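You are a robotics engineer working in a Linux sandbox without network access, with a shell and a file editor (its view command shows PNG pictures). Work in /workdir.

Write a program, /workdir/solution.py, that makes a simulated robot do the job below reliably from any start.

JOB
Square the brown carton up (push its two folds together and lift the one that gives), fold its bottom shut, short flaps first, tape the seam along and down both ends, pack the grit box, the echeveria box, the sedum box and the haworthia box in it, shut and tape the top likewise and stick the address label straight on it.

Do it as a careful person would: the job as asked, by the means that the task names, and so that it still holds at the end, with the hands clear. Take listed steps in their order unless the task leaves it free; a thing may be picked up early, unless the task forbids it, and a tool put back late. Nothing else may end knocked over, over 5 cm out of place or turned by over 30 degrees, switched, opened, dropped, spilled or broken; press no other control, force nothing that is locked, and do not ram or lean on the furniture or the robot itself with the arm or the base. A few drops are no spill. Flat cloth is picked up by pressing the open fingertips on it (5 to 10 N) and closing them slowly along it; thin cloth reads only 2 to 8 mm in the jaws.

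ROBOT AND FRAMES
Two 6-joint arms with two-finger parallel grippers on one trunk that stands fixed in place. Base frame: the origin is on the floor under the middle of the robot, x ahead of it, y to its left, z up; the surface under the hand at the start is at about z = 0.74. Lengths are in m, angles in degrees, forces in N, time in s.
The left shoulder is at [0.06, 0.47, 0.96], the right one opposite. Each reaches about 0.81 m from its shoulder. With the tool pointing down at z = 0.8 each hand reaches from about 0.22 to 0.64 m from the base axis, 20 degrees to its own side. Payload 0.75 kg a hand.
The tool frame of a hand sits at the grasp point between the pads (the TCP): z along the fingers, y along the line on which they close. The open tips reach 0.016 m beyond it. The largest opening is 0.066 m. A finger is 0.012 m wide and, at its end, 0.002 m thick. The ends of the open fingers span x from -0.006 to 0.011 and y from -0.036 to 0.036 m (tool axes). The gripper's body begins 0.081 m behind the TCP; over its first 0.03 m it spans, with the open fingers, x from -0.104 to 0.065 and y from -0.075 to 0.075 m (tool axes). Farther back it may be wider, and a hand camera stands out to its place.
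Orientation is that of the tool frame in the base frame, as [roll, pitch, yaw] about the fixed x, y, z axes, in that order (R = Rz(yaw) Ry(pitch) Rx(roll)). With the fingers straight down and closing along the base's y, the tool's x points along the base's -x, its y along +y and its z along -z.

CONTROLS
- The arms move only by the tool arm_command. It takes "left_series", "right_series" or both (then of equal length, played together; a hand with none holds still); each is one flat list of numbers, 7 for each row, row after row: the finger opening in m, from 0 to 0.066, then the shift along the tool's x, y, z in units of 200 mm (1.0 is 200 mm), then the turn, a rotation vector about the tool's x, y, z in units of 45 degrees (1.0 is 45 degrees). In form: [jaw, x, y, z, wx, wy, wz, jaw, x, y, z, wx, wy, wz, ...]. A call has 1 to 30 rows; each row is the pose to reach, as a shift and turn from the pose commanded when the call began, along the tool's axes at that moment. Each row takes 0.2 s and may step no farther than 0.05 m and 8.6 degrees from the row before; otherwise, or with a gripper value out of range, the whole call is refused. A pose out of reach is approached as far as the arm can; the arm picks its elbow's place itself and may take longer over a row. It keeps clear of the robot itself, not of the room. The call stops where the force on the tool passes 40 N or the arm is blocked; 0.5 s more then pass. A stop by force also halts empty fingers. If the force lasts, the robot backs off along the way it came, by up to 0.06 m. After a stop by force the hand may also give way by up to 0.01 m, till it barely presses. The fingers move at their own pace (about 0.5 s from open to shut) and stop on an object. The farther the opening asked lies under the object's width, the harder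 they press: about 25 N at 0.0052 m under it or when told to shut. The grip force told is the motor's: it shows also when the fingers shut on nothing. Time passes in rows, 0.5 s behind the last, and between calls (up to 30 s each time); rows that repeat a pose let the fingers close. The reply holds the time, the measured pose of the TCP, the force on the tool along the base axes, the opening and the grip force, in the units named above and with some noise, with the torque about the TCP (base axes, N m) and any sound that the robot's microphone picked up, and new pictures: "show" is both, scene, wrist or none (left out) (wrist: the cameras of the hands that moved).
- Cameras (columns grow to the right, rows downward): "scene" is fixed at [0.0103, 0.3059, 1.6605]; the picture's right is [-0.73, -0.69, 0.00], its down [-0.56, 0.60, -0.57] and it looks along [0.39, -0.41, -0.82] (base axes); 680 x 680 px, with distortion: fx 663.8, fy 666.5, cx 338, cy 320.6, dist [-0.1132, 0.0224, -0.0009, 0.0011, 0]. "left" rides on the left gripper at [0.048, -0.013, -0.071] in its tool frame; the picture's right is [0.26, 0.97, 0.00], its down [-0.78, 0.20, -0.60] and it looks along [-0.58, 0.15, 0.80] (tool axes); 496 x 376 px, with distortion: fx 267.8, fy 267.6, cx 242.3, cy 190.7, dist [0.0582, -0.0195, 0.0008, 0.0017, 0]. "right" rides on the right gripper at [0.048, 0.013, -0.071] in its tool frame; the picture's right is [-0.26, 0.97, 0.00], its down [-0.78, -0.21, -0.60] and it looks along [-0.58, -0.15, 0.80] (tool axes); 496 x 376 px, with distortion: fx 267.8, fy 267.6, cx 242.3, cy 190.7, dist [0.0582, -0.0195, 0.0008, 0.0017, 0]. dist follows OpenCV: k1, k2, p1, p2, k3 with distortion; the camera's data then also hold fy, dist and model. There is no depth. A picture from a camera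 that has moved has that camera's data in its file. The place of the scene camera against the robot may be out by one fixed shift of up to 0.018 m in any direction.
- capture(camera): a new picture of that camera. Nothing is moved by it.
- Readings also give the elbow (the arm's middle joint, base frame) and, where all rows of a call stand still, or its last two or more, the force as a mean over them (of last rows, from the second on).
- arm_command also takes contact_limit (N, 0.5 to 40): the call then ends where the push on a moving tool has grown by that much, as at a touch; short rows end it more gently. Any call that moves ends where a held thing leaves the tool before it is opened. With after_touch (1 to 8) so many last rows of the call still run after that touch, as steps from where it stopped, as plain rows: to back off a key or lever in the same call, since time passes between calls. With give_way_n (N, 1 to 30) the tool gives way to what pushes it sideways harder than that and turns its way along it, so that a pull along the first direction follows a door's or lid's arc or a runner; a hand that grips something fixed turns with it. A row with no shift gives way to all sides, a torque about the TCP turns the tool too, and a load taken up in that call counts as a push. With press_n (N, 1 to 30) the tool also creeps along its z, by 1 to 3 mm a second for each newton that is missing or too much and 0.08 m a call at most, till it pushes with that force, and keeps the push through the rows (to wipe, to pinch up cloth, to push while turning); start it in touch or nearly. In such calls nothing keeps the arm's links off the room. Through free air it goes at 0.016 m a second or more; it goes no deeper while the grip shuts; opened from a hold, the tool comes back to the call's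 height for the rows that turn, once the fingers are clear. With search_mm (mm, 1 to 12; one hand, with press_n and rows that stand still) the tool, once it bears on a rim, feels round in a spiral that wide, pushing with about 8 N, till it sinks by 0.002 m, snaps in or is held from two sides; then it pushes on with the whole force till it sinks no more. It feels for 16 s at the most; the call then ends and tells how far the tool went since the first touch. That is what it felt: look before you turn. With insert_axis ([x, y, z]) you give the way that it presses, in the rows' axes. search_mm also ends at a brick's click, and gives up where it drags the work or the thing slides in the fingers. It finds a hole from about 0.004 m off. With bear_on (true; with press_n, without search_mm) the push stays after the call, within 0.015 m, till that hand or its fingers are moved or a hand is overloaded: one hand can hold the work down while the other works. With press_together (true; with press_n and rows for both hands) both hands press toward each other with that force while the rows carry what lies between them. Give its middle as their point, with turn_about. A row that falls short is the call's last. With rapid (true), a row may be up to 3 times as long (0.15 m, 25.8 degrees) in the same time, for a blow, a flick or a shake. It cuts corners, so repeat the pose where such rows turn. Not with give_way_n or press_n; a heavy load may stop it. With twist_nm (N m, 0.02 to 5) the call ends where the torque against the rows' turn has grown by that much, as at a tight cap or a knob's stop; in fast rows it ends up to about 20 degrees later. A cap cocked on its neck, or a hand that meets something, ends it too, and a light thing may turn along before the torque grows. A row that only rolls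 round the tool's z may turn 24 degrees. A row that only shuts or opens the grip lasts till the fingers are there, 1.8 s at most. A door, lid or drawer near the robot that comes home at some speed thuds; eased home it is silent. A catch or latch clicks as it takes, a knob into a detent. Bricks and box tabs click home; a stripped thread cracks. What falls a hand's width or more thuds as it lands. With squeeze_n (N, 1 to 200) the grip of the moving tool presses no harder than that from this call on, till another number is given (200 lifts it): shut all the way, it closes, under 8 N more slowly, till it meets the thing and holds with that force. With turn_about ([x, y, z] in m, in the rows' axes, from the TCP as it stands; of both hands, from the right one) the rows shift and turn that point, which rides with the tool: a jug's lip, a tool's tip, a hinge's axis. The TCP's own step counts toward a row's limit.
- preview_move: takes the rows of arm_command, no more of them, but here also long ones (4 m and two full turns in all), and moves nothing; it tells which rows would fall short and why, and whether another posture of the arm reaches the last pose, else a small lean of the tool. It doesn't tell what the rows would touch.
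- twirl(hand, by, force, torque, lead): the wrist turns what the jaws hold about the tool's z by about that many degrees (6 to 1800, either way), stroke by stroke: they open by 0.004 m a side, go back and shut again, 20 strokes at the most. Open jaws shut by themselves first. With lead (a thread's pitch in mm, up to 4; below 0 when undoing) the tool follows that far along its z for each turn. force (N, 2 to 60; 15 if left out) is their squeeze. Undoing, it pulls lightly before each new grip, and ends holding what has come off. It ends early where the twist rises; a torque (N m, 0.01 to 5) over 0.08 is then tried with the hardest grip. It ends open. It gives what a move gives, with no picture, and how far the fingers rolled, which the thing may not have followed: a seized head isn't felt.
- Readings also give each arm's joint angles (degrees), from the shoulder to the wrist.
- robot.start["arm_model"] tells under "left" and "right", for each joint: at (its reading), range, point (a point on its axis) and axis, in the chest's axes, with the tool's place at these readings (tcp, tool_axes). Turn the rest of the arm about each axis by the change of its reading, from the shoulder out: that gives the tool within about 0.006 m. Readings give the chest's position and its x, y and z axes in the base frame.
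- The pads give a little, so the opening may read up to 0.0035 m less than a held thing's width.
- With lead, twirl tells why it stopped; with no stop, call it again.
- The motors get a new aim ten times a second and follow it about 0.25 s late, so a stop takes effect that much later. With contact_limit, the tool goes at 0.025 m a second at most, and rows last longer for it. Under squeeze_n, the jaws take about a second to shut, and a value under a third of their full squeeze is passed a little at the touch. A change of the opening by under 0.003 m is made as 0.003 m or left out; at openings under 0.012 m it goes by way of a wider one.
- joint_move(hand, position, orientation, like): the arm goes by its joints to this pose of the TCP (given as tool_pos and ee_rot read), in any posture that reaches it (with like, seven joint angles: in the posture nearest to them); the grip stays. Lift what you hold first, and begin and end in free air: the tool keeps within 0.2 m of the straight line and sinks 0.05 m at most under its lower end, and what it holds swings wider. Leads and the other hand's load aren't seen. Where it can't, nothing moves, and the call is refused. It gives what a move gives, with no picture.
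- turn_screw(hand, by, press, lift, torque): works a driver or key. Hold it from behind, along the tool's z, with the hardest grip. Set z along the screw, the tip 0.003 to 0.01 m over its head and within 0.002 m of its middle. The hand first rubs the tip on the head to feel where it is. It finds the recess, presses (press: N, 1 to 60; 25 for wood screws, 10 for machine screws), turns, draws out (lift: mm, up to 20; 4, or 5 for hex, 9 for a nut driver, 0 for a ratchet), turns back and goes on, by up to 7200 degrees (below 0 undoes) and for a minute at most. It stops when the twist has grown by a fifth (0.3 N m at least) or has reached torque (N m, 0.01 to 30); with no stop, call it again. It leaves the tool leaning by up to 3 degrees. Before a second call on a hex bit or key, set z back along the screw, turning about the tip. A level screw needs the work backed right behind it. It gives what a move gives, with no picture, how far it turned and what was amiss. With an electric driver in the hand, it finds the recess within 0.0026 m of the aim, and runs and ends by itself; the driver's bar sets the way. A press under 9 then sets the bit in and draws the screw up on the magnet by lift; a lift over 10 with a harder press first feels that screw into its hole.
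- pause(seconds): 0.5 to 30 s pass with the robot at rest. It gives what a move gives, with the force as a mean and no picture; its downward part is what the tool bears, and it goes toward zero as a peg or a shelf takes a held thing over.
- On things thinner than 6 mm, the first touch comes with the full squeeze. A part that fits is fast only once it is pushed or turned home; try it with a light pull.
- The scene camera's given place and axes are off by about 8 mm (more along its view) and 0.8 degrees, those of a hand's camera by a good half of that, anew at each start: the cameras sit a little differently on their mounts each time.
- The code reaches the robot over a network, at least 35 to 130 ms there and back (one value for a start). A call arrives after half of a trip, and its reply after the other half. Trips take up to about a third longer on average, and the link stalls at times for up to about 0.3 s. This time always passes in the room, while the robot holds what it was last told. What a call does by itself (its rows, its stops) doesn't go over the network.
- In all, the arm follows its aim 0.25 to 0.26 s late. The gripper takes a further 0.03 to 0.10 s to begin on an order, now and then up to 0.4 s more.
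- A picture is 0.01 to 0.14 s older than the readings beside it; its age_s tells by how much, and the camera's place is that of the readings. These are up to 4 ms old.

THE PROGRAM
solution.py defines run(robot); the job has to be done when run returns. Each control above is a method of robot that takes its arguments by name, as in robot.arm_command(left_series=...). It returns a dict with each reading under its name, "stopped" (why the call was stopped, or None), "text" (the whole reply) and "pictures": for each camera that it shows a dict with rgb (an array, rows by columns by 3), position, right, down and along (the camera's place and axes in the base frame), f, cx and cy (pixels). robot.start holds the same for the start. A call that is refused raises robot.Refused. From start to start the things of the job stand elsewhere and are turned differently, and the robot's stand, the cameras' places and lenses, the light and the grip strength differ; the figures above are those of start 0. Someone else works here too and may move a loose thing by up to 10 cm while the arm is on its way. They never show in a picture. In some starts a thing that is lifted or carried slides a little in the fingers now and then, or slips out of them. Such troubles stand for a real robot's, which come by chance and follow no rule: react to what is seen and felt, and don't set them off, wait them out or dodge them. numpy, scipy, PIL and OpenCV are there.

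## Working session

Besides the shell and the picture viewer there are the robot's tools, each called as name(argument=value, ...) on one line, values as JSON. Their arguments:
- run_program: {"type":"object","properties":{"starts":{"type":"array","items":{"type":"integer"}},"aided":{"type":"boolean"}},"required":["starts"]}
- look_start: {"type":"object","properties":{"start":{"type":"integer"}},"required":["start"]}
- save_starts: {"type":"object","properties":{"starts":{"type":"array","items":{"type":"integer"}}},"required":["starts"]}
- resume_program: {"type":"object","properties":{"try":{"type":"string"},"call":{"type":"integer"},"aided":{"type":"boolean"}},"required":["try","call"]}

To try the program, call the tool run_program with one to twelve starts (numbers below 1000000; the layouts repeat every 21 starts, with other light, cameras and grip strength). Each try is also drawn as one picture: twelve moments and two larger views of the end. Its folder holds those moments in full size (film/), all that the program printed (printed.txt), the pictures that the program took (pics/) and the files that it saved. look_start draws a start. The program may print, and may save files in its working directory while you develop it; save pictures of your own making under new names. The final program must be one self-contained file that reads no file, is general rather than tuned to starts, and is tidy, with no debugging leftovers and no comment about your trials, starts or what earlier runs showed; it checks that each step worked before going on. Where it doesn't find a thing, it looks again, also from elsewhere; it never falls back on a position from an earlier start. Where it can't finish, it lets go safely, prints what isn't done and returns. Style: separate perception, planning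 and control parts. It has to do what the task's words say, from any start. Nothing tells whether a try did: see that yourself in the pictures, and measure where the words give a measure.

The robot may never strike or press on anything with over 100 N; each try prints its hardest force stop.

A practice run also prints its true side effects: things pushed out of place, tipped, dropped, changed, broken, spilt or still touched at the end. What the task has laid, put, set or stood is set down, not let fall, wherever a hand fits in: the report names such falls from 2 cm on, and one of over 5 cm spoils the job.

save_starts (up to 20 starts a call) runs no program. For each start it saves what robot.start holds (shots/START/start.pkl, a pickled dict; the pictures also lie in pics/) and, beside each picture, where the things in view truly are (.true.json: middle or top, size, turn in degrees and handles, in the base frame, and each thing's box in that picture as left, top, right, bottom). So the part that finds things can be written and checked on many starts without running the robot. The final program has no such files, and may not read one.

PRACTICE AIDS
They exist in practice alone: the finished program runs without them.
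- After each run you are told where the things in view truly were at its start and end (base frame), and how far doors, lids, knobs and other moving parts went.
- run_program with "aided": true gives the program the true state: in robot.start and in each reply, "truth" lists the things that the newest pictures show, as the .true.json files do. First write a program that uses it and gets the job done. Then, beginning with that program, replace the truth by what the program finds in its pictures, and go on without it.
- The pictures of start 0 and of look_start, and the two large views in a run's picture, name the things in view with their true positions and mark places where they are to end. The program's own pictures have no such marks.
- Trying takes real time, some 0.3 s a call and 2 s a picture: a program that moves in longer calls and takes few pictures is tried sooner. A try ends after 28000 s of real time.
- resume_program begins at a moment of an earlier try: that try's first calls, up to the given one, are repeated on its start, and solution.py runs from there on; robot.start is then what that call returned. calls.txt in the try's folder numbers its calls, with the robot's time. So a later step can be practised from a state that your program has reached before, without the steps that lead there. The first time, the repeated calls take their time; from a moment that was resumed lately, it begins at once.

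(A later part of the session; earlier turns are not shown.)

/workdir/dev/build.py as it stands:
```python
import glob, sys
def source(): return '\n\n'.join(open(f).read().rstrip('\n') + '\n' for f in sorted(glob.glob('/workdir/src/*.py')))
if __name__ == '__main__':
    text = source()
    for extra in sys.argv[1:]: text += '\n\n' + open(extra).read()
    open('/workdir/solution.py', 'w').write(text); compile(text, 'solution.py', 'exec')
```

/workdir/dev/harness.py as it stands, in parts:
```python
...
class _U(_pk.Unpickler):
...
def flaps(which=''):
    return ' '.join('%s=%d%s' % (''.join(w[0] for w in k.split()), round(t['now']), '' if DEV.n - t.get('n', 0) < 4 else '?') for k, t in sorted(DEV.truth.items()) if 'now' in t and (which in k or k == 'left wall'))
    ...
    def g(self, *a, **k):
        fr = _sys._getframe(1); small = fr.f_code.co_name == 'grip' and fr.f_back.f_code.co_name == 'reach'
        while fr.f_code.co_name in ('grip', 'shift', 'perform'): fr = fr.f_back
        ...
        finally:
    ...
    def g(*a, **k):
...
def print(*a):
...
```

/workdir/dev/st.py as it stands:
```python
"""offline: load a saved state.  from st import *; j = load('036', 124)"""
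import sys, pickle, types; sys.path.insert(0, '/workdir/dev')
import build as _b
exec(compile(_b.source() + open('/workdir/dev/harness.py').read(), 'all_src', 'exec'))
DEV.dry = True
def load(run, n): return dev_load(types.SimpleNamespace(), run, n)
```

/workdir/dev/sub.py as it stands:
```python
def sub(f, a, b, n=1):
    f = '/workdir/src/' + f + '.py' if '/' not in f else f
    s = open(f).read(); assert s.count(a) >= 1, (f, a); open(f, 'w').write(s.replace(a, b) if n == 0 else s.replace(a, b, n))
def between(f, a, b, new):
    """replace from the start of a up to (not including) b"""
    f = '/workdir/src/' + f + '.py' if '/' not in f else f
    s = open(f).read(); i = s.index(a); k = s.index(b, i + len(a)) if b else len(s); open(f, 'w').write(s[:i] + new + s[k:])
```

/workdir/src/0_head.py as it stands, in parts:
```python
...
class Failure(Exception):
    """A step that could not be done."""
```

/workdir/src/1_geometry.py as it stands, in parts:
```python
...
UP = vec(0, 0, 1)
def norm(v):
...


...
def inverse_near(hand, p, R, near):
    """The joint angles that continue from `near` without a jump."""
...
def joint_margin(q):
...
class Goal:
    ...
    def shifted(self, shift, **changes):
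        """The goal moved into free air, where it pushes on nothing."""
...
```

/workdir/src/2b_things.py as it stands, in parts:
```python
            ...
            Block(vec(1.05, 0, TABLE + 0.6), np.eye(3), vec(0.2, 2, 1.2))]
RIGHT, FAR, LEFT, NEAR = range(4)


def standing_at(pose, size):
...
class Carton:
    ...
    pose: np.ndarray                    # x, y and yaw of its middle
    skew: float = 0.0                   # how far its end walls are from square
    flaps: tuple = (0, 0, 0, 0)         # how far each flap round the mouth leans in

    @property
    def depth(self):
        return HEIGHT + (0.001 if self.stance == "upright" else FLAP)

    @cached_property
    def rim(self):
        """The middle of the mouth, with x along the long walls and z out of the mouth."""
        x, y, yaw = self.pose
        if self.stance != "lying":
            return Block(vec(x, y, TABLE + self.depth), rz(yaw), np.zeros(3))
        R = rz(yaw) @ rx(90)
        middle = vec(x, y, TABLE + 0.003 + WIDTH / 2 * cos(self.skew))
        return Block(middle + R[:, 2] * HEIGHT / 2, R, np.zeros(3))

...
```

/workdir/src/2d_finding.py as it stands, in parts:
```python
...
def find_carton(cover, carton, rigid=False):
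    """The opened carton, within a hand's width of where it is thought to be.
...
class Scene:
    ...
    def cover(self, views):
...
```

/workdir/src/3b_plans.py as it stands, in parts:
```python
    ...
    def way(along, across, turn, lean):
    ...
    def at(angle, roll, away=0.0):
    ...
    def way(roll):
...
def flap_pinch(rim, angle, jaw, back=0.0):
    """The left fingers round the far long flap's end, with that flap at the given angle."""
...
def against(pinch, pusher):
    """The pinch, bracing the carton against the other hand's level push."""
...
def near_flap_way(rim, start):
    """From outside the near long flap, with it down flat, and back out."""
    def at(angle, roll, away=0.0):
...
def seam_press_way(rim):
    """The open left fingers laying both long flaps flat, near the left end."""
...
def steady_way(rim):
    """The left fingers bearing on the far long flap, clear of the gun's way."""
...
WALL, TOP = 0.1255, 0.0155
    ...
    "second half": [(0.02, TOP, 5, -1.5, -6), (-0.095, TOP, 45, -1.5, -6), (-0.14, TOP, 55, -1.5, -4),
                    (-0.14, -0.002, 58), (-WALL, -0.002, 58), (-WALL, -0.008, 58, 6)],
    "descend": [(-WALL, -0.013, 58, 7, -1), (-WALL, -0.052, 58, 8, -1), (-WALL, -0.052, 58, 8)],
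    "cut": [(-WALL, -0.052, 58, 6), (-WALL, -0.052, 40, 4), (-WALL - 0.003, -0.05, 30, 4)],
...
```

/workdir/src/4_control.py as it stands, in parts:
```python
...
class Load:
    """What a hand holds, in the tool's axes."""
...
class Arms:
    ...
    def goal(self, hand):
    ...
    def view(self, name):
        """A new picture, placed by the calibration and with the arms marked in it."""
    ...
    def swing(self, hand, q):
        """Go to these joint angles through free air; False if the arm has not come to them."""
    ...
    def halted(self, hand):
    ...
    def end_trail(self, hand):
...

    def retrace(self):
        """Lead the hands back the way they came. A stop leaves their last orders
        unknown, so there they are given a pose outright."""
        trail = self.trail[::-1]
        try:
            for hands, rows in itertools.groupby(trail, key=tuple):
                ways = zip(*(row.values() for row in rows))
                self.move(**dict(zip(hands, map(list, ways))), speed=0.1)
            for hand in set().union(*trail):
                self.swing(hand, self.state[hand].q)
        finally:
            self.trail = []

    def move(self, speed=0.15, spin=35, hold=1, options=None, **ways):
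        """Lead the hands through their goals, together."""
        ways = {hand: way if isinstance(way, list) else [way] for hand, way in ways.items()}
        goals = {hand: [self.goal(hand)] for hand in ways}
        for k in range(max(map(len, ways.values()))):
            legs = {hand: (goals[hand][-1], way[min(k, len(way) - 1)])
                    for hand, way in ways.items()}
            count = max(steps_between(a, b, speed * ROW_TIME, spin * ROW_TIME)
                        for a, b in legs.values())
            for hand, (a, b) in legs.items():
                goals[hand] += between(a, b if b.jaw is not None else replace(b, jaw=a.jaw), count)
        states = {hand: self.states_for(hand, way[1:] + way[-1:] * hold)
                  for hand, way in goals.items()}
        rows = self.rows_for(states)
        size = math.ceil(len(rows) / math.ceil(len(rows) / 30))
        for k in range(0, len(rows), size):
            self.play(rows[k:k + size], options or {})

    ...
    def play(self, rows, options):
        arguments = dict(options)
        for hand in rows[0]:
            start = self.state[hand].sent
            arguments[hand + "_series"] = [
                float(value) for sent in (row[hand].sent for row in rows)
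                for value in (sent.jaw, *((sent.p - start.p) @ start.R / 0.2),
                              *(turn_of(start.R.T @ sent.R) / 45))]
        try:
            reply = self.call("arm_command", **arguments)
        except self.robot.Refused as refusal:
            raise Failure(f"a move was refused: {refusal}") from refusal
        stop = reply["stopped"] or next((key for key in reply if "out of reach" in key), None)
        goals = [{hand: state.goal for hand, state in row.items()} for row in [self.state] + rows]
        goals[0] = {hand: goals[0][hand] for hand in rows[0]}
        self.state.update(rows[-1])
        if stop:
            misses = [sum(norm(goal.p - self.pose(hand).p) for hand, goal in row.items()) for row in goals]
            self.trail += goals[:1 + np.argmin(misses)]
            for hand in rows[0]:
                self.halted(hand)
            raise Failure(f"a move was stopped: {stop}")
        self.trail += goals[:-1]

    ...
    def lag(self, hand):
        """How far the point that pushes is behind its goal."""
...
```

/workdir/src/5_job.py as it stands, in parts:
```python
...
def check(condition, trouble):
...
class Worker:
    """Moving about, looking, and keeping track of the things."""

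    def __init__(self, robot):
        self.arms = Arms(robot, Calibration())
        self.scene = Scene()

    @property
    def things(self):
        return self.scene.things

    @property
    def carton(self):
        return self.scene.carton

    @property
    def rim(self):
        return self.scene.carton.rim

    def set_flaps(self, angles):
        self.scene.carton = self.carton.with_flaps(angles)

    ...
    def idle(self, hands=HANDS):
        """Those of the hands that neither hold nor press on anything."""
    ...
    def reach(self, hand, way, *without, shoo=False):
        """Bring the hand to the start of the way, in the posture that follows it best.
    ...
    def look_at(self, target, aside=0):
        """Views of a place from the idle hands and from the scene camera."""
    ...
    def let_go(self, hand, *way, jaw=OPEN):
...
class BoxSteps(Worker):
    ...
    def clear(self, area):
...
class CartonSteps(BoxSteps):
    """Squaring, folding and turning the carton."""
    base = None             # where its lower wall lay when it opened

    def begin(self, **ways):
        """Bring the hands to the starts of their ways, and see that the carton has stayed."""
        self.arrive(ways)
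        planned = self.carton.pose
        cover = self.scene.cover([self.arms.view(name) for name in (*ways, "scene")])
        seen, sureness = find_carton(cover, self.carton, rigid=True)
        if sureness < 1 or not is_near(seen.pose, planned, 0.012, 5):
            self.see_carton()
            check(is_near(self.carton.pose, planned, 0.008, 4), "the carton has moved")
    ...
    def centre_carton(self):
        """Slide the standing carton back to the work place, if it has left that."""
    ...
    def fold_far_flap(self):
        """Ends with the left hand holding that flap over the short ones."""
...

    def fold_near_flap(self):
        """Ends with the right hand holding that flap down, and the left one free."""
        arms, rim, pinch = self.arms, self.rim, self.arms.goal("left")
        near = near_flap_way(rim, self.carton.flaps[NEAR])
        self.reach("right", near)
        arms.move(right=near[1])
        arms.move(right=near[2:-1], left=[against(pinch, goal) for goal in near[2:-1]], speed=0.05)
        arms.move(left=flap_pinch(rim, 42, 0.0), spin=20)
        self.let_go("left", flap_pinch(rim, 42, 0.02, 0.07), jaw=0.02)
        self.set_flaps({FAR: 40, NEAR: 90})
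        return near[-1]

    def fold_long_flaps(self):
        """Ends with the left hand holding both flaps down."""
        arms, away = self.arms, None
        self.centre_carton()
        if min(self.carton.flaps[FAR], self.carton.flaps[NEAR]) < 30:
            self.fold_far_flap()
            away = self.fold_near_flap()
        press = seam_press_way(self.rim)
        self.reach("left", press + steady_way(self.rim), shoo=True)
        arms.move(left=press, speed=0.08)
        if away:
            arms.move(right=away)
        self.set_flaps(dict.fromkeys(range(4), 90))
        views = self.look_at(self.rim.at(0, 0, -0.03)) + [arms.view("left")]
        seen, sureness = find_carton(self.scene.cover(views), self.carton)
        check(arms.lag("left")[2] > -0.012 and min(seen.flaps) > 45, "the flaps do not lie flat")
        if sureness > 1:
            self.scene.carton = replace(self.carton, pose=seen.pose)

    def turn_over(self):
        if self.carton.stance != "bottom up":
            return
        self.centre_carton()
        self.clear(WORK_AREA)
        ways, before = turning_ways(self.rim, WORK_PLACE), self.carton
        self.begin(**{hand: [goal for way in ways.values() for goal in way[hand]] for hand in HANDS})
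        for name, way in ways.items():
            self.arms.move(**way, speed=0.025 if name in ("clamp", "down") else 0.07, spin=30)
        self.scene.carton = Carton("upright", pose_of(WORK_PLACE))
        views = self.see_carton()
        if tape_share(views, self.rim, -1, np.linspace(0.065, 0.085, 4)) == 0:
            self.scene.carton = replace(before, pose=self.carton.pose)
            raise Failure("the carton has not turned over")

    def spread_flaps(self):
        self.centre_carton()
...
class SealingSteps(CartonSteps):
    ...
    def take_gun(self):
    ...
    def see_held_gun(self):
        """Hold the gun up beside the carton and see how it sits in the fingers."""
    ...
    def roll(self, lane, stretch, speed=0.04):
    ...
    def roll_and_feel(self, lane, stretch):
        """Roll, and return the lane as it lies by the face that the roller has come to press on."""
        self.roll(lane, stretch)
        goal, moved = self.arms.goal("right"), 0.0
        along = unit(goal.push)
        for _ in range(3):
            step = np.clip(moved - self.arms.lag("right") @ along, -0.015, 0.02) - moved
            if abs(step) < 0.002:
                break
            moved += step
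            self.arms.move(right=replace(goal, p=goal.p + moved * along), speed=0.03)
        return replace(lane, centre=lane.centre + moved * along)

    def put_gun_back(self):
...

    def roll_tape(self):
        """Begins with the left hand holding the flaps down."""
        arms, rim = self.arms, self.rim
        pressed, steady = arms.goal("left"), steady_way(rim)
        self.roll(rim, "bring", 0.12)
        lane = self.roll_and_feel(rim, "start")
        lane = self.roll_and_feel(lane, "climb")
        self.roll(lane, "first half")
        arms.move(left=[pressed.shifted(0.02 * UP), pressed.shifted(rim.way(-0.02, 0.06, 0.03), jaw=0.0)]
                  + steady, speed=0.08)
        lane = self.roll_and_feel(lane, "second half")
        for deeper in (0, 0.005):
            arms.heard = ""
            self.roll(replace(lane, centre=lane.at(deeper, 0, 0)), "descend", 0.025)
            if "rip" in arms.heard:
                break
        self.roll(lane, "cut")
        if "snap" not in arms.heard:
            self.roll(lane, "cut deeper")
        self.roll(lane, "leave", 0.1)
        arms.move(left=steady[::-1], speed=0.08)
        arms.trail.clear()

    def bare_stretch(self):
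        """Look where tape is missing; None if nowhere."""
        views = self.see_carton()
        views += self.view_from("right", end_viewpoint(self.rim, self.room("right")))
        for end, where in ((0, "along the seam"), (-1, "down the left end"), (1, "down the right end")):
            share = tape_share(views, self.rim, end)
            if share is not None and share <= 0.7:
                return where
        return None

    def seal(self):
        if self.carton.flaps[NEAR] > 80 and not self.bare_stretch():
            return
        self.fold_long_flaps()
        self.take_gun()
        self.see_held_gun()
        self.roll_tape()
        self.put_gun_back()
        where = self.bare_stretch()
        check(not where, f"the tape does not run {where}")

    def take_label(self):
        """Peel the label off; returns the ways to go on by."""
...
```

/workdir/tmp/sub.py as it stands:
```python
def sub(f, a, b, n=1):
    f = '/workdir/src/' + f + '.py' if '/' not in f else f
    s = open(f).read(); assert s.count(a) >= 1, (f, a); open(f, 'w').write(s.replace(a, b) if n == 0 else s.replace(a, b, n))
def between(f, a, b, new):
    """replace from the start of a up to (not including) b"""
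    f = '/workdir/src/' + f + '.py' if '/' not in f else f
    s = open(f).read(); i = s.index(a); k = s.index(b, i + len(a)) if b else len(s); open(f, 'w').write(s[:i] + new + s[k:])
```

```bash
cd /workdir && for f in runs/07[2-5]*/log.txt; do awk -v f=$(basename $(dirname $f)) '/fold_long_flaps L/{on=1; e=$4" "$5" "$6; next} on && /find_carton/{on=0; print f, $1, e, $0}' $f; done | sed -E 's/ +/ /g; s/ [0-9]+ find_carton//; s/ Z\[[^]]*\]//; s/(b|f|l|r)(b|t)f=/\1/g; s/ [0-9.]+s$//; s/ skew -?[0-9]+ flaps//; s/\.( |\])/\1/g; s/ lw=[0-9]+//; s/_start/s/' | cut -c1-140
```

```text
072s3 437 e[11 6 -2] [404 -154] -46.7 [90 90 76 90] sure 1.71 | [404 -158 864] -47 b90 f90 l90 r90
072s3 538 e[1 0 -1] [404 -157] -46.9 [80 59 84 90] sure 1.20 | [406 -160 864] -48 b90 f90 l90 r90
072s3 562 e[1 2 -1] [404 -160] -47.4 [80 58 84 90] sure 1.20 | [406 -163 864] -48 b90 f90 l90 r90
072s8 488 e[5 2 -1] [409 -163] -47.6 [90 83 86 90] sure 1.15 | [406 -166 864] -49 b90 f90 l90 r90
072s8 589 e[1 1 -2] [411 -166] -47.8 [90 87 87 88] sure 1.11 | [408 -168 864] -49 b90 f90 l90 r90
072s8 701 e[1 2 -2] [414 -170] -47.6 [83 90 89 90] sure 0.99 | [412 -172 864] -48 b90 f90 l90 r90
073s0 435 e[10 4 -2] [399 -160] -47.1 [90 90 83 90] sure 1.93 | [402 -158 864] -49 b90 f90 l90 r90
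073s0 892 e[7 5 -2] [399 -169] -48.0 [85 90 80 90] sure 2.02 | [403 -166 790] -48 b90 f89 l90 r90
073s5 382 e[7 5 1] [411 -163] -47.4 [90 86 84 88] sure 1.74 | [410 -161 864] -48 b89 f90 l90 r90
073s5 460 e[0 0 1] [419 -172] -45.2 [90 86 83 86] sure 1.36 | [418 -169 864] -46 b90 f90 l90 r90
073s5 487 e[0 0 1] [417 -172] -45.2 [90 86 82 86] sure 1.34 | [416 -169 864] -47 b90 f90 l90 r90
073s6 334 e[9 6 -2] [404 -161] -46.9 [83 90 85 90] sure 1.94 | [398 -161 864] -47 b90 f90 l90 r90
073s6 425 e[1 1 -1] [412 -163] -45.9 [90 90 90 90] sure 1.41 | [404 -166 864] -46 b90 f90 l90 r90
073s6 460 e[0 2 -1] [412 -164] -45.9 [90 90 90 90] sure 1.42 | [404 -168 864] -46 b90 f90 l90 r90
075s1 395 e[6 5 -4] [406 -165] -49.3 [90 90 90 90] sure 1.98 | [401 -168 864] -50 b90 f90 l90 r90
075s1 516 e[-1 2 -4] [412 -174] -48.8 [90 90 90 90] sure 1.80 | [406 -172 864] -49 b90 f90 l90 r90
075s1 1037 e[8 7 -4] [413 -162] -41.4 [90 90 90 90] sure 1.97 | [411 -161 790] -41 b90 f90 l90 r90
075s1 1161 e[0 4 -4] [416 -165] -39.8 [86 90 90 90] sure 1.81 | [412 -162 790] -41 b90 f90 l90 r90
075s1 1304 e[2 5 -5] [402 -162] -45.6 [90 90 90 90] sure 1.58 | [398 -159 790] -46 b90 f90 l90 r90
075s19 391 e[10 6 -1] [403 -156] -46.1 [90 90 88 90] sure 1.96 | [404 -158 864] -47 b90 f90 l90 r90
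075s19 857 e[8 6 -2] [407 -157] -47.6 [84 88 90 90] sure 1.96 | [409 -159 790] -46 b90 f89 l90 r90
075s2 356 e[11 7 2] [411 -162] -48.0 [90 84 86 87] sure 1.98 | [405 -168 864] -48 b89 f90 l90 r90
075s2 877 e[9 5 2] [393 -164] -50.1 [84 81 82 86] sure 2.01 | [388 -168 790] -50 b90 f89 l90 r90
075s20 416 e[9 6 1] [402 -157] -46.7 [90 86 84 88] sure 2.03 | [396 -155 864] -46 b90 f90 l90 r90
075s20 893 e[15 9 2] [404 -155] -49.5 [76 90 90 90] sure 2.00 | [398 -154 790] -46 b89 f79 l90 r90
075s4 415 e[6 4 -2] [414 -173] -50.1 [90 90 90 90] sure 2.00 | [418 -170 864] -50 b90 f90 l90 r90
075s4 465 e[7 5 -1] [402 -187] -44.4 [90 64 90 76] sure 1.88 | [406 -186 864] -43 b65 f76 l89 r89
075s5 361 e[7 4 0] [410 -160] -46.7 [80 90 84 90] sure 1.60 | [408 -158 864] -47 b90 f90 l90 r90
075s5 884 e[11 5 2] [411 -152] -48.0 [78 90 82 90] sure 1.94 | [410 -149 790] -47 b90 f86 l90 r90
075s6 356 e[11 6 -1] [402 -158] -47.3 [84 89 86 90] sure 1.94 | [395 -158 864] -48 b90 f90 l90 r90
075s6 838 e[11 7 -2] [391 -155] -50.9 [84 89 83 90] sure 1.97 | [384 -154 790] -50 b90 f89 l90 r90
075s7 356 e[8 8 1] [402 -160] -46.7 [90 86 84 88] sure 2.07 | [392 -165 864] -48 b89 f90 l90 r90
075s7 842 e[9 6 0] [410 -156] -49.5 [84 84 90 90] sure 2.10 | [399 -163 790] -48 b90 f88 l90 r90
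075s7 963 e[0 3 -1] [408 -162] -47.1 [86 43 86 86] sure 1.65 | [400 -166 790] -48 b90 f90 l90 r90
075s7 1000 e[1 1 -1] [410 -165] -46.7 [86 44 86 86] sure 1.64 | [401 -169 790] -48 b90 f90 l90 r90
```

```bash
cd /workdir && cat src/2c_matching.py | sed -n 1,144p; for f in runs/075*/log.txt; do grep " roll R\| roll_and_feel R" $f | sed -E 's/.* R e\[([^]]*)\].*/\1/' | awk '{n=sqrt($1*$1+$2*$2+$3*$3); printf "%d ", n}'; echo; done
```

```text
# ----------------------------------------------------------------------------
# Perception: matching shapes to pictures
# ----------------------------------------------------------------------------

# A colour is a stretch in the plane of View.colours, from its pale to its deep end, and a width.
COLOURS = {"table": ((-0.06, -0.13), (-0.11, -0.27), 0.06),
           "card": ((0.06, -0.27), (0.34, -0.5), 0.08),
           "bleached": ((0.0, 0.0), (0.04, -0.3), 0.06),
           "white": ((0.0, 0.0), (0.05, -0.12), 0.05),
           "green": ((-0.17, -0.38), (-0.32, -0.64), 0.06),
           "yellow": ((0.01, -0.4), (0.17, -1.2), 0.085),
           "pink": ((0.13, 0.02), (0.5, -0.03), 0.08),
           "red": ((0.65, -0.08), (1.3, -0.25), 0.22),
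           "orange": ((0.33, -0.62), (0.6, -1.05), 0.14)}


def likeness(view, colour):
    """How well each pixel has the colour, from 0 to 1; NaN where it is hidden."""
    if colour not in view.maps:
        pale, deep, width = COLOURS[colour]
        along = np.float32(deep) - np.float32(pale)
        off = view.colours[..., :2] - np.float32(pale)
        off -= np.clip(off @ along / (along @ along), 0, 1)[..., None] * along
        view.maps[colour] = 1 / (1 + ((off ** 2).sum(-1) / width ** 2) ** 2)
        if colour == "bleached":
            view.maps[colour] *= view.rgb[..., 0] > 244
        if colour == "white":
            brightness = view.colours[..., 2]
            table = np.median(np.r_[brightness[likeness(view, "table") > 0.5], 5])
            view.maps[colour] *= np.clip((brightness - min(table, 5.25)) / 0.2, 0, 1)
    return view.maps[colour]


def placed(poses, points):
    """The points of a shape for each pose of x, y and yaw on the table."""
    poses = np.reshape(poses, (-1, 1, 3))
    flat = (poses[..., 0] + 1j * poses[..., 1]
            + np.exp(1j * np.radians(poses[..., 2])) * (points[:, 0] + 1j * points[:, 1]))
    return np.stack([flat.real, flat.imag, np.broadcast_to(TABLE + points[:, 2], flat.shape)], -1)


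def seen_mean(samples, unseen=0.0):
    """The mean over the views that show each point, drawn to 0 where few do."""
    total = count = 0
    for values in samples:
        total, count = total + np.nan_to_num(values), count + np.isfinite(values)
    return np.where(count, total / (count + 0.3), unseen)


def colour_share(views, colour, poses, points):
    """For each pose, the share of the points that show in the colour."""
    points = placed(poses, points)
    return seen_mean(view.sample(likeness(view, colour), points) for view in views).mean(-1)


def edge_contrast(views, size, poses, reach, wary=0.7):
    """For each pose, how clearly the edges on all four sides of a block show, from 0 to 1.
    Edges that have the table on their inner side count for less, by the share `wary`."""
    half = vec(size[0], size[1], 0) / 2
    rim, out = np.array([(rz(turn) @ vec(1, t, 0) * half, rz(turn)[:, 0] * reach)
                         for turn in (0, 90, 180, 270)
                         for t in np.linspace(-0.8, 0.8, 6)]).transpose(1, 0, 2)
    top = [placed(poses, rim + size[2] * UP + side * out) for side in (-1, 1)]
    foot = [placed(poses, rim + shift) for shift in (reach * UP, out)]

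    def contrast(view, inner, outer):
        step = view.sample(view.colours, inner) - view.sample(view.colours, outer)
        step = np.sqrt(step ** 2 @ np.float32([1, 1, 0.6]))
        return step / (step + 0.2) * (1 - wary * view.sample(likeness(view, "table"), inner))

    def contrasts():
        for view in views:
            yield contrast(view, *top)
            if size[2] < 0.05:
                faced = (unit(view.p - foot[1]) * (top[1] - top[0])).sum(-1) > 0.4 * reach
                yield np.where(faced, contrast(view, *foot), math.nan)

    sides = seen_mean(contrasts(), 0.27).reshape(len(top[0]), 4, -1).mean(-1)
    return np.sqrt(sides + 0.02).mean(-1) ** 2


def silhouette(view, solids):
    """The pixels that convex solids cover, each given by its corners."""
    mask = np.zeros(view.free.shape, np.uint8)
    for corners in solids:
        depth = ((corners - view.p) @ view.R[2] - 0.015)[:, None]
        ahead = depth[:, 0] > 0
        if ahead.any():
            if not ahead.all():
                a, b, da, db = corners[ahead, None], corners[~ahead], depth[ahead, None], depth[~ahead]
                corners = np.vstack([a[:, 0], *(a + (b - a) * da / (da - db))])
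            cv2.fillConvexPoly(mask, cv2.convexHull(np.int32(16 * view.project(corners))), 1, shift=4)
    return mask


def total(image, mask):
    return cv2.mean(image, mask)[0] * cv2.countNonZero(mask)


def climb(score, start, steps, halvings=4):
    """The values near `start` with the highest score, by a pattern search."""
    best = np.array(start, float)
    height = score(best)
    for moves in (np.diag(steps) / 2 ** k for k in range(halvings + 1)):
        for _ in range(12):
            before = best
            for move in moves:
                for trial in (best + move, best - move):
                    if (value := score(trial)) > height:
                        best, height = trial, value
                        break
            if best is before:
                break
            while (value := score(2 * best - before)) > height:
                before, best, height = best, 2 * best - before, value
    return best


def best_of(score, starts, steps):
    return climb(score, max(starts, key=score), steps)


def poses_round(centre, reach, step, yaws):
    offsets = np.arange(-round(reach / step), round(reach / step) + 1) * step
    return grid_points(centre[0] + offsets, centre[1] + offsets, yaws)


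def leading(poses, scores, count):
    order = np.argsort(-scores)[:count]
    return poses[order], scores[order]


def peaks(poses, scores, count):
    """The best poses, with their scores, round each of a few places that lie apart."""
    while count and len(poses):
        near = np.linalg.norm(poses[:, :2] - poses[np.argmax(scores), :2], axis=1) < 0.05
        yield leading(poses[near], scores[near], 1000)
        poses, scores, count = poses[~near], scores[~near], count - 1


def facing(views, point, count=8):
    """The views that show the point from nearest."""
    shown = [view for view in views if np.isfinite(view.sample(view.colours, point[None])).all()]
    return sorted(shown, key=lambda view: norm(view.p - point) / view.K[0, 0])[:count] or views
3 3 2 3 3 18 18 17 28 36 47 2 4 3 2 3 1 3 7 6 23 5 7 4 1 7 7 4 3 1 1 18 17 17 26 37 48 1 12 6 4 4 1 2 17 17 25 34 45 2 4 3 2 4 2 3 17 17 27 35 47 1 
4 4 1 3 2 2 1 2 5 2 2 3 3 2 1 2 3 
4 3 3 6 6 3 9 8 7 22 22 6 1 3 2 1 8 4 7 2 1 1 2 
4 4 2 5 2 2 4 2 3 4 3 4 2 5 6 3 2 3 2 
3 3 10 9 7 34 14 17 16 26 26 13 17 3 
3 3 4 3 5 3 2 3 1 2 5 3 2 4 4 2 1 2 2 
5 3 3 3 2 3 5 2 2 1 2 2 3 1 1 3 5 2 2 2 1 
3 3 3 2 4 2 2 1 1 3 2 1 2 1 3 19 19 18 28 35 46 2 
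```

```bash
cd /workdir && ./py - <<'E'
from sub import *
sub('3b_plans', '''(-0.14, -0.002, 58), (-WALL, -0.002, 58), (-WALL, -0.008, 58, 6)],
    "descend": [(-WALL, -0.013, 58, 7, -1),''', '''(-0.141, -0.01, 58), (-WALL, -0.017, 58), (-WALL, -0.021, 58, 6)],
    "descend": [(-WALL, -0.017, 58, 7),''')
sub('4_control', '''            for hand in rows[0]:
                self.halted(hand)
            raise''', '''            for hand in rows[0]:
                self.halted(hand)
                if "left the tool" in stop and hand + " hand" in stop:
                    self.load[hand] = Load()
                    self.leave_by(hand, 0.03 * UP - 0.04 * self.goal(hand).R[:, 2])
            raise''')
between('4_control', '    def retrace', '    def move', '''    def leave_by(self, hand, shift):
        """Have the hand back out by this shift, and not the way it came."""
        self.end_trail(hand)
        self.trail.append({hand: self.goal(hand).shifted(shift)})

    def retrace(self):
        """Lead the hands back the way they came, as far as they can follow it.
        A stop leaves their last orders unknown, so there they are given a pose outright."""
        trail = self.trail[::-1]
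        for hands, rows in itertools.groupby(trail, key=tuple):
            ways = zip(*(row.values() for row in rows))
            with suppress(Failure):
                self.move(**dict(zip(hands, map(list, ways))), speed=0.1)
        self.trail = []
        for hand in set().union(*trail):
            self.swing(hand, self.state[hand].q)

''')
between('5_job', '    def fold_near_flap', '    def turn_over', '''    def fold_near_flap(self):
        """Ends with the right hand holding that flap down, and the left one free."""
        arms, rim, pinch = self.arms, self.rim, self.arms.goal("left")
        near = near_flap_way(rim, min(self.carton.flaps[NEAR], 55))
        self.reach("right", near, shoo=True)
        arms.move(right=near[1])
        if self.idle(["left"]):
            arms.move(right=near[2:-1], speed=0.05)
        else:
            arms.move(right=near[2:-1], left=[against(pinch, goal) for goal in near[2:-1]], speed=0.05)
            arms.move(left=flap_pinch(rim, 42, 0.0), spin=20)
            self.let_go("left", flap_pinch(rim, 42, 0.02, 0.07), jaw=0.02)
        self.set_flaps({FAR: 40, NEAR: 90})
        return near[-1]

    def fold_long_flaps(self):
        """Ends with the left hand holding both flaps down."""
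        arms, away = self.arms, None
        self.centre_carton()
        if not self.taped:
            if min(self.carton.flaps[FAR], self.carton.flaps[NEAR]) < 30:
                self.fold_far_flap()
            away = self.fold_near_flap()
        press = seam_press_way(self.rim)
        self.reach("left", press + steady_way(self.rim), shoo=True)
        arms.move(left=press, speed=0.08)
        if away:
            arms.move(right=away)
        self.set_flaps(ALL_SHUT)
        views = self.look_at(self.rim.at(0, 0, -0.03)) + [arms.view("left")]
        seen, sureness = find_carton(self.scene.cover(views), self.carton, rigid=self.taped)
        check(arms.lag("left")[2] > -0.012 and min(seen.flaps[FAR], seen.flaps[NEAR]) > 70,
              "the flaps do not lie flat")
        if sureness > 1:
            self.scene.carton = replace(self.carton, pose=seen.pose)

''')
sub('2b_things', 'RIGHT, FAR, LEFT, NEAR = range(4)\n', 'RIGHT, FAR, LEFT, NEAR = range(4)\nALL_SHUT = dict.fromkeys(range(4), 90)\n')
sub('5_job', '''    base = None             # where its lower wall lay when it opened
''', '''    base = None             # where its lower wall lay when it opened
    taped = False           # whether tape holds the flaps that are up
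''')
sub('5_job', '''            raise Failure("the carton has not turned over")
''', '''            raise Failure("the carton has not turned over")
        self.taped = False
''')
between('5_job', '    def roll_tape', '    def bare_stretch', '''    def check_roller(self):
        check(norm(self.arms.lag("right")) < 0.013, "the gun's roller has left its way")

    def roll_tape(self):
        """Begins with the left hand holding the flaps down."""
        arms, rim = self.arms, self.rim
        pressed, steady = arms.goal("left"), steady_way(rim)
        self.roll(rim, "bring", 0.12)
        lane = self.roll_and_feel(rim, "start")
        lane = self.roll_and_feel(lane, "climb")
        arms.heard = ""
        self.roll(lane, "first half")
        self.check_roller()
        self.taped = self.taped or "rip" in arms.heard
        check(self.taped, "the tape does not take")
        arms.move(left=[pressed.shifted(0.02 * UP), pressed.shifted(rim.way(-0.02, 0.06, 0.03), jaw=0.0)]
                  + steady, speed=0.08)
        arms.leave_by("left", 0.04 * UP)
        lane = self.roll_and_feel(lane, "second half")
        for deeper in (0, 0.005):
            arms.heard = ""
            self.roll(replace(lane, centre=lane.at(deeper, 0, 0)), "descend", 0.025)
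            if "rip" in arms.heard:
                break
        arms.heard = ""
        self.roll(lane, "cut")
        if "snap" not in arms.heard:
            self.roll(lane, "cut deeper")
        self.roll(lane, "leave", 0.1)
        arms.move(left=steady[::-1], speed=0.08)
        arms.trail.clear()

''')
sub('5_job', '''        return replace(lane, centre=lane.centre + moved * along)
''', '''        self.check_roller()
        return replace(lane, centre=lane.centre + moved * along)
''')
between('5_job', '    def seal(self)', '        self.put_gun_back()\n        where', '''    def seal(self):
        if self.taped and not self.bare_stretch():
            return
        self.fold_long_flaps()
        self.take_gun()
        self.see_held_gun()
        try:
            self.roll_tape()
        except Failure:
            self.arms.leave_by("right", 0.08 * UP)
            raise
''')
E
sed -n 1,25p src/0_head.py; grep -h "rip\|snap\| roll R" runs/075_start{19,20,5,6,2,7}/log.txt | awk '/ roll R/{ if ($0 ~ /true \[(1|2)[0-9] /) print h; h=""; next} {h=h $0}' | sed -E "s/ +/ /g" | head -20
```

```text
"""Erect a flat carton, tape its bottom, pack four boxes, tape its top and label it.

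Lengths are in m, angles in degrees, forces in N; places are in the base frame.
The file has five parts: geometry, perception, planning, control and the job.
"""
import copy
import itertools
import math
from dataclasses import dataclass, field, replace
from functools import cached_property, lru_cache, partial

import cv2
import numpy as np
from scipy.spatial.distance import cdist
from scipy.spatial.transform import Rotation

HANDS = ("left", "right")
OTHER = {"left": "right", "right": "left"}
TABLE = 0.74
OPEN = 0.066
TIP = 0.016


class Failure(Exception):
    """A step that could not be done."""
418 ODD arm_command {'heard': 'rip, rip'}
884 ODD arm_command {'heard': 'rip, rip'}
443 ODD arm_command {'heard': 'rip'}
922 ODD arm_command {'heard': 'rip, rip'}
390 ODD arm_command {'heard': 'rip'}
911 ODD arm_command {'heard': 'rip, rip'}
388 ODD arm_command {'heard': 'rip, rip'}
867 ODD arm_command {'heard': 'rip'}
388 ODD arm_command {'heard': 'rip'}
905 ODD arm_command {'heard': 'rip'}
383 ODD arm_command {'heard': 'rip, rip'}
872 ODD arm_command {'heard': 'rip'}
```

```bash
cd /workdir && ./py - <<'E'
from sub import *
sub('0_head', 'from dataclasses', 'from contextlib import suppress\nfrom dataclasses')
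sub('5_job', '''    taped = False           # whether tape holds the flaps that are up
''', '')
sub('5_job', '''        self.taped = False
''', '')
sub('5_job', '''        arms.heard = ""
        self.roll(lane, "first half")''', '''        self.roll(lane, "first half")''')
sub('5_job', '''        self.taped = self.taped or "rip" in arms.heard
        check(self.taped, "the tape does not take")
''', '')
sub('5_job', 'if self.taped and not', 'if self.carton.is_shut and not')
sub('5_job', '''        arms, away = self.arms, None
        self.centre_carton()
        if not self.taped:''', '''        arms, taped, away = self.arms, self.carton.is_shut, None
        self.centre_carton()
        if not taped:''')
sub('5_job', 'rigid=self.taped', 'rigid=taped')
sub('5_job', 'self.set_flaps(ALL_SHUT)', 'self.set_flaps(dict.fromkeys(range(4), 90))')
sub('2b_things', 'ALL_SHUT = dict.fromkeys(range(4), 90)\n', '')
sub('2b_things', '''    @cached_property
    def rim''', '''    @property
    def is_shut(self):
        """A long flap lies flat by itself only under tape, whose sheen may hide the other one."""
        return max(self.flaps[FAR], self.flaps[NEAR]) > 75

    @cached_property
    def rim''')
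E
./lg 075_start5 752 800 | grep -v "see \|label" | cut -c1-150; ./py - <<'E'
from st import *
for run,n in (('075_start7/',879),('075_start7/',389),('075_start7/',394),('075_start4/',488),('075_start4/',496)):
    j=load(run,n); a=j.arms; g=a.goal('right'); q=a.state['right'].q
    for s in np.linspace(0,.08,9)[1:]: q=inverse_near('right', g.p+s*UP, g.R, q) if q is not None else None
    print(run,n,q, q is not None and joint_margin(q))
E
```

```text
753 short L e[-1 1 0] F[-3 5 0] w0 R e[-1 1 -3] F[10 3 -1] w0 | [416 -141 790] -46 b-41 f-27 l0 lw=92 r0
755 short L e[-1 0 0] F[4 -7 2] w0 R e[-1 1 -3] F[-1 4 4] w0 | [416 -141 790] -46 b-41 f-27 l117 lw=92 r118
758 short L e[1 0 -2] F[3 -7 -1] w0 R e[0 0 1] F[-10 -2 -2] w0 | [416 -141 790] -46 b-41 f-27 l72 lw=92 r73
770 carton [418 -142] -45.8 skew -2 flaps [75 -29 -26 -50.] sure 1.25 | [416 -141 790] -46 b-41 f-27 l72 lw=92 r73
770 !! Could not fold the short top flaps: a short flap still stands up.
782 carton [418 -142] -45.8 skew -2 flaps [75 -29 16 -50.] sure 0.89 | [416 -141 790] -46 b-41 f-27 l72 lw=92 r73
790 carton [423 -142] -47.6 skew 2 flaps [75 -24 -8 -48.] sure 1.00 | [416 -141 790] -46 b-41 f-27 l72 lw=92 r73
800 carton [420 -143] -45.0 skew -2 flaps [75 -29 20 -50.] sure 1.03 | [416 -141 790] -46 b-41 f-27 l72 lw=92 r73
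879 075_start7/ 879 [ 89.447   36.8872  64.7003 -70.425   91.0506  29.9021] 33.11276383992478
389 075_start7/ 389 [ 93.0232  35.0307  53.7957 -70.9673  96.3504  18.0993] 29.64959206010529
394 075_start7/ 394 [ 82.8458  15.3555  72.314  -50.4159  78.8921  30.1069] 47.10785628152077
488 075_start4/ 488 [ -8.8983  53.2201  23.3529  59.9525 108.8042 -20.386 ] 7.352919477425331
496 075_start4/ 496 [ 33.1234  -1.1122  72.0178   3.3179  75.6834 -13.6787] 50.316612129376395
```

```bash
cd /workdir && cat tmp/ev.py; sed -n 1,95p src/2d_finding.py; ./py tmp/v.py 075_start5 1 1 | tr ' ' '\n' | awk '$1+0>755 && $1+0<801' | tr '\n' ' '
```

```text
"""ev.py RUN n... : CardCover evidence with the true carton's outline"""
from vw import *
import sys
V = {v.meta['n']: v for v in views(sys.argv[1])}; ims = []
for n in sys.argv[2:]:
    v = V[int(n)]; e = CardCover([v]).evidence[0]
    im = np.uint8(np.clip(np.stack([128 + 127 * e, 128 + 127 * e, 128 + 60 * e], -1), 0, 255)); im[~v.free] = (0, 0, 90)
    ims.append(cv2.resize(im, None, fx=376 / im.shape[0], fy=376 / im.shape[0]))
sheet(ims, 3)
# ----------------------------------------------------------------------------
# Perception: finding the things
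#
# Each finder returns the thing and its sureness, which is over 1 where it truly shows.
# ----------------------------------------------------------------------------

def find_table(views):
    """The table, by its near, left and right edges."""
    def edge(steps, points):
        shown = seen_mean(view.sample(likeness(view, "table"), points) for view in views)
        return steps[np.argmax(np.cumsum(np.percentile(shown, 70, axis=1) - 0.35))]

    xs, ys = np.arange(0.4, 0.15, -0.005), np.arange(0.2, 0.9, 0.005)
    near = edge(xs, grid_points(xs, np.linspace(-0.6, 0.3, 60), [TABLE]).reshape(len(xs), -1, 3))
    left, right = (side * edge(ys, grid_points(side * ys, np.linspace(0.36, 0.66, 30), [TABLE])
                               [:, [1, 0, 2]].reshape(len(ys), -1, 3)) for side in (1, -1))
    return Block(vec(near + 0.35, (left + right) / 2, TABLE - 0.5), np.eye(3),
                 vec(0.7, left - right, 1))


def fit_top(views, size, poses, weights=1.0):
    """The pose near one of these at which a block's top face shows best, and its contrast."""
    pose = poses[np.argmax(edge_contrast(views, size, poses, 0.005) * weights)]
    for reach in (0.003, 0.0015):
        pose = climb(lambda pose: edge_contrast(views, size, pose, reach)[0], pose,
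                     (reach, reach, 1000 * reach), 2)
    return pose, edge_contrast(views, size, pose, 0.003, 0.2)[0]


def find_box(views, poses, colour, size):
    """Glare may bleach a box, so white counts a little for every colour."""
    inside = Block(size[2] * 0.55 * UP, np.eye(3), size * vec(0.75, 0.6, 0.6)).lattice(0.03)
    body = Block(size[2] / 2 * UP, np.eye(3), size - 0.006).lattice(0.03)

    def fit(poses, shares):
        near = facing(views, standing_at(poses[0], size).centre)
        solid = 1 - colour_share(near, "table", poses, body)
        pose, contrast = fit_top(near, size, poses, (shares + 0.5) * solid ** 2)
        shown = {c: colour_share(near, c, pose, body)[0] for c in BOX_COLOURS.values()}
        rival = max(shown[c] for c in shown if c not in (colour, "white"))
        lead = (0.14 if colour == "white" else shown[colour]) - rival
        return standing_at(pose, size), contrast / 0.39 * np.clip(1 + 4 * lead, 0.3, 1.15), lead

    shares = colour_share(views, colour, poses, inside) + colour_share(views, "white", poses, inside) / 4
    return max((fit(*peak) for peak in peaks(poses, shares, 4)),
               key=lambda found: min(found[1], 1.3) + found[2])[:2]


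def find_label(views, poses, height):
    """The white label at this height; on its dark feeder, its y points away from its free end."""
    white = grid_points((-0.027, 0.027), (-0.044, -0.01, 0.025), [height])
    dark = grid_points((-0.048, 0.048), (0, 0.035, 0.07), [height])
    shares = colour_share(views, "white", poses, white) - sum(
        colour_share(views, colour, poses, dark) for colour in ("white", "table"))
    poses, shares = leading(poses, shares, 1500)
    views = facing(views, vec(*poses[0][:2], TABLE + height))
    pose, contrast = fit_top(views, vec(*LABEL[:2], height), poses, np.maximum(shares, 0) + 0.1)
    return Block(vec(*pose[:2], TABLE + height), rz(pose[2]), LABEL), contrast / 0.38


class CardCover:
    """How well a set of blocks covers the card, bare, taped or bleached, that some views show.
    Pixels count most where only the bare table could be behind the card."""

    def __init__(self, views, table, others):
        self.views, self.weights, self.evidence = views, [], []
        top = table.corners()[table.corners()[:, 2] > table.centre[2]]
        for view in views:
            bare = silhouette(view, [top]) > silhouette(view, [block.corners() for block in others])
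            card = np.maximum(likeness(view, "card"), 0.55 * np.maximum(
                likeness(view, "orange"), likeness(view, "bleached")))
            self.weights.append(np.float32(np.where(bare, 1, 0.35) * view.free))
            self.evidence.append(self.weights[-1] * np.nan_to_num(
                1.3 * card - 0.7 * likeness(view, "table") - np.where(bare, 0.3, 0.45)).astype(np.float32))

    def masks(self, blocks):
        solids = [block.corners() for block in blocks]
        return [silhouette(view, solids) for view in self.views]

    def score(self, blocks):
        return sum(map(total, self.evidence, self.masks(blocks)))

    def sureness(self, blocks):
        return self.score(blocks) / (0.45 * sum(map(total, self.weights, self.masks(blocks))) + 1000)


def find_flat(views, poses, cover_of):
    inside = grid_points(np.linspace(-0.17, 0.17, 5), np.linspace(-0.11, 0.11, 4), [FLAT[2]])
    starts = leading(poses, colour_share(views, "card", poses, inside), 20)[0]
    cover = cover_of(facing(views, vec(*starts[0][:2], TABLE)))
    x, y, yaw = best_of(lambda pose: cover.score([standing_at(pose, FLAT)]), starts, (0.008, 0.008, 3))
    flat = standing_at((x, y, wrap(yaw + 80, 180) - 80), FLAT)
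    return flat, cover.sureness([flat])


758s 763l 769r 770s 778l 781r 782s 786l 789r 790s 793l 799r 800s 
```

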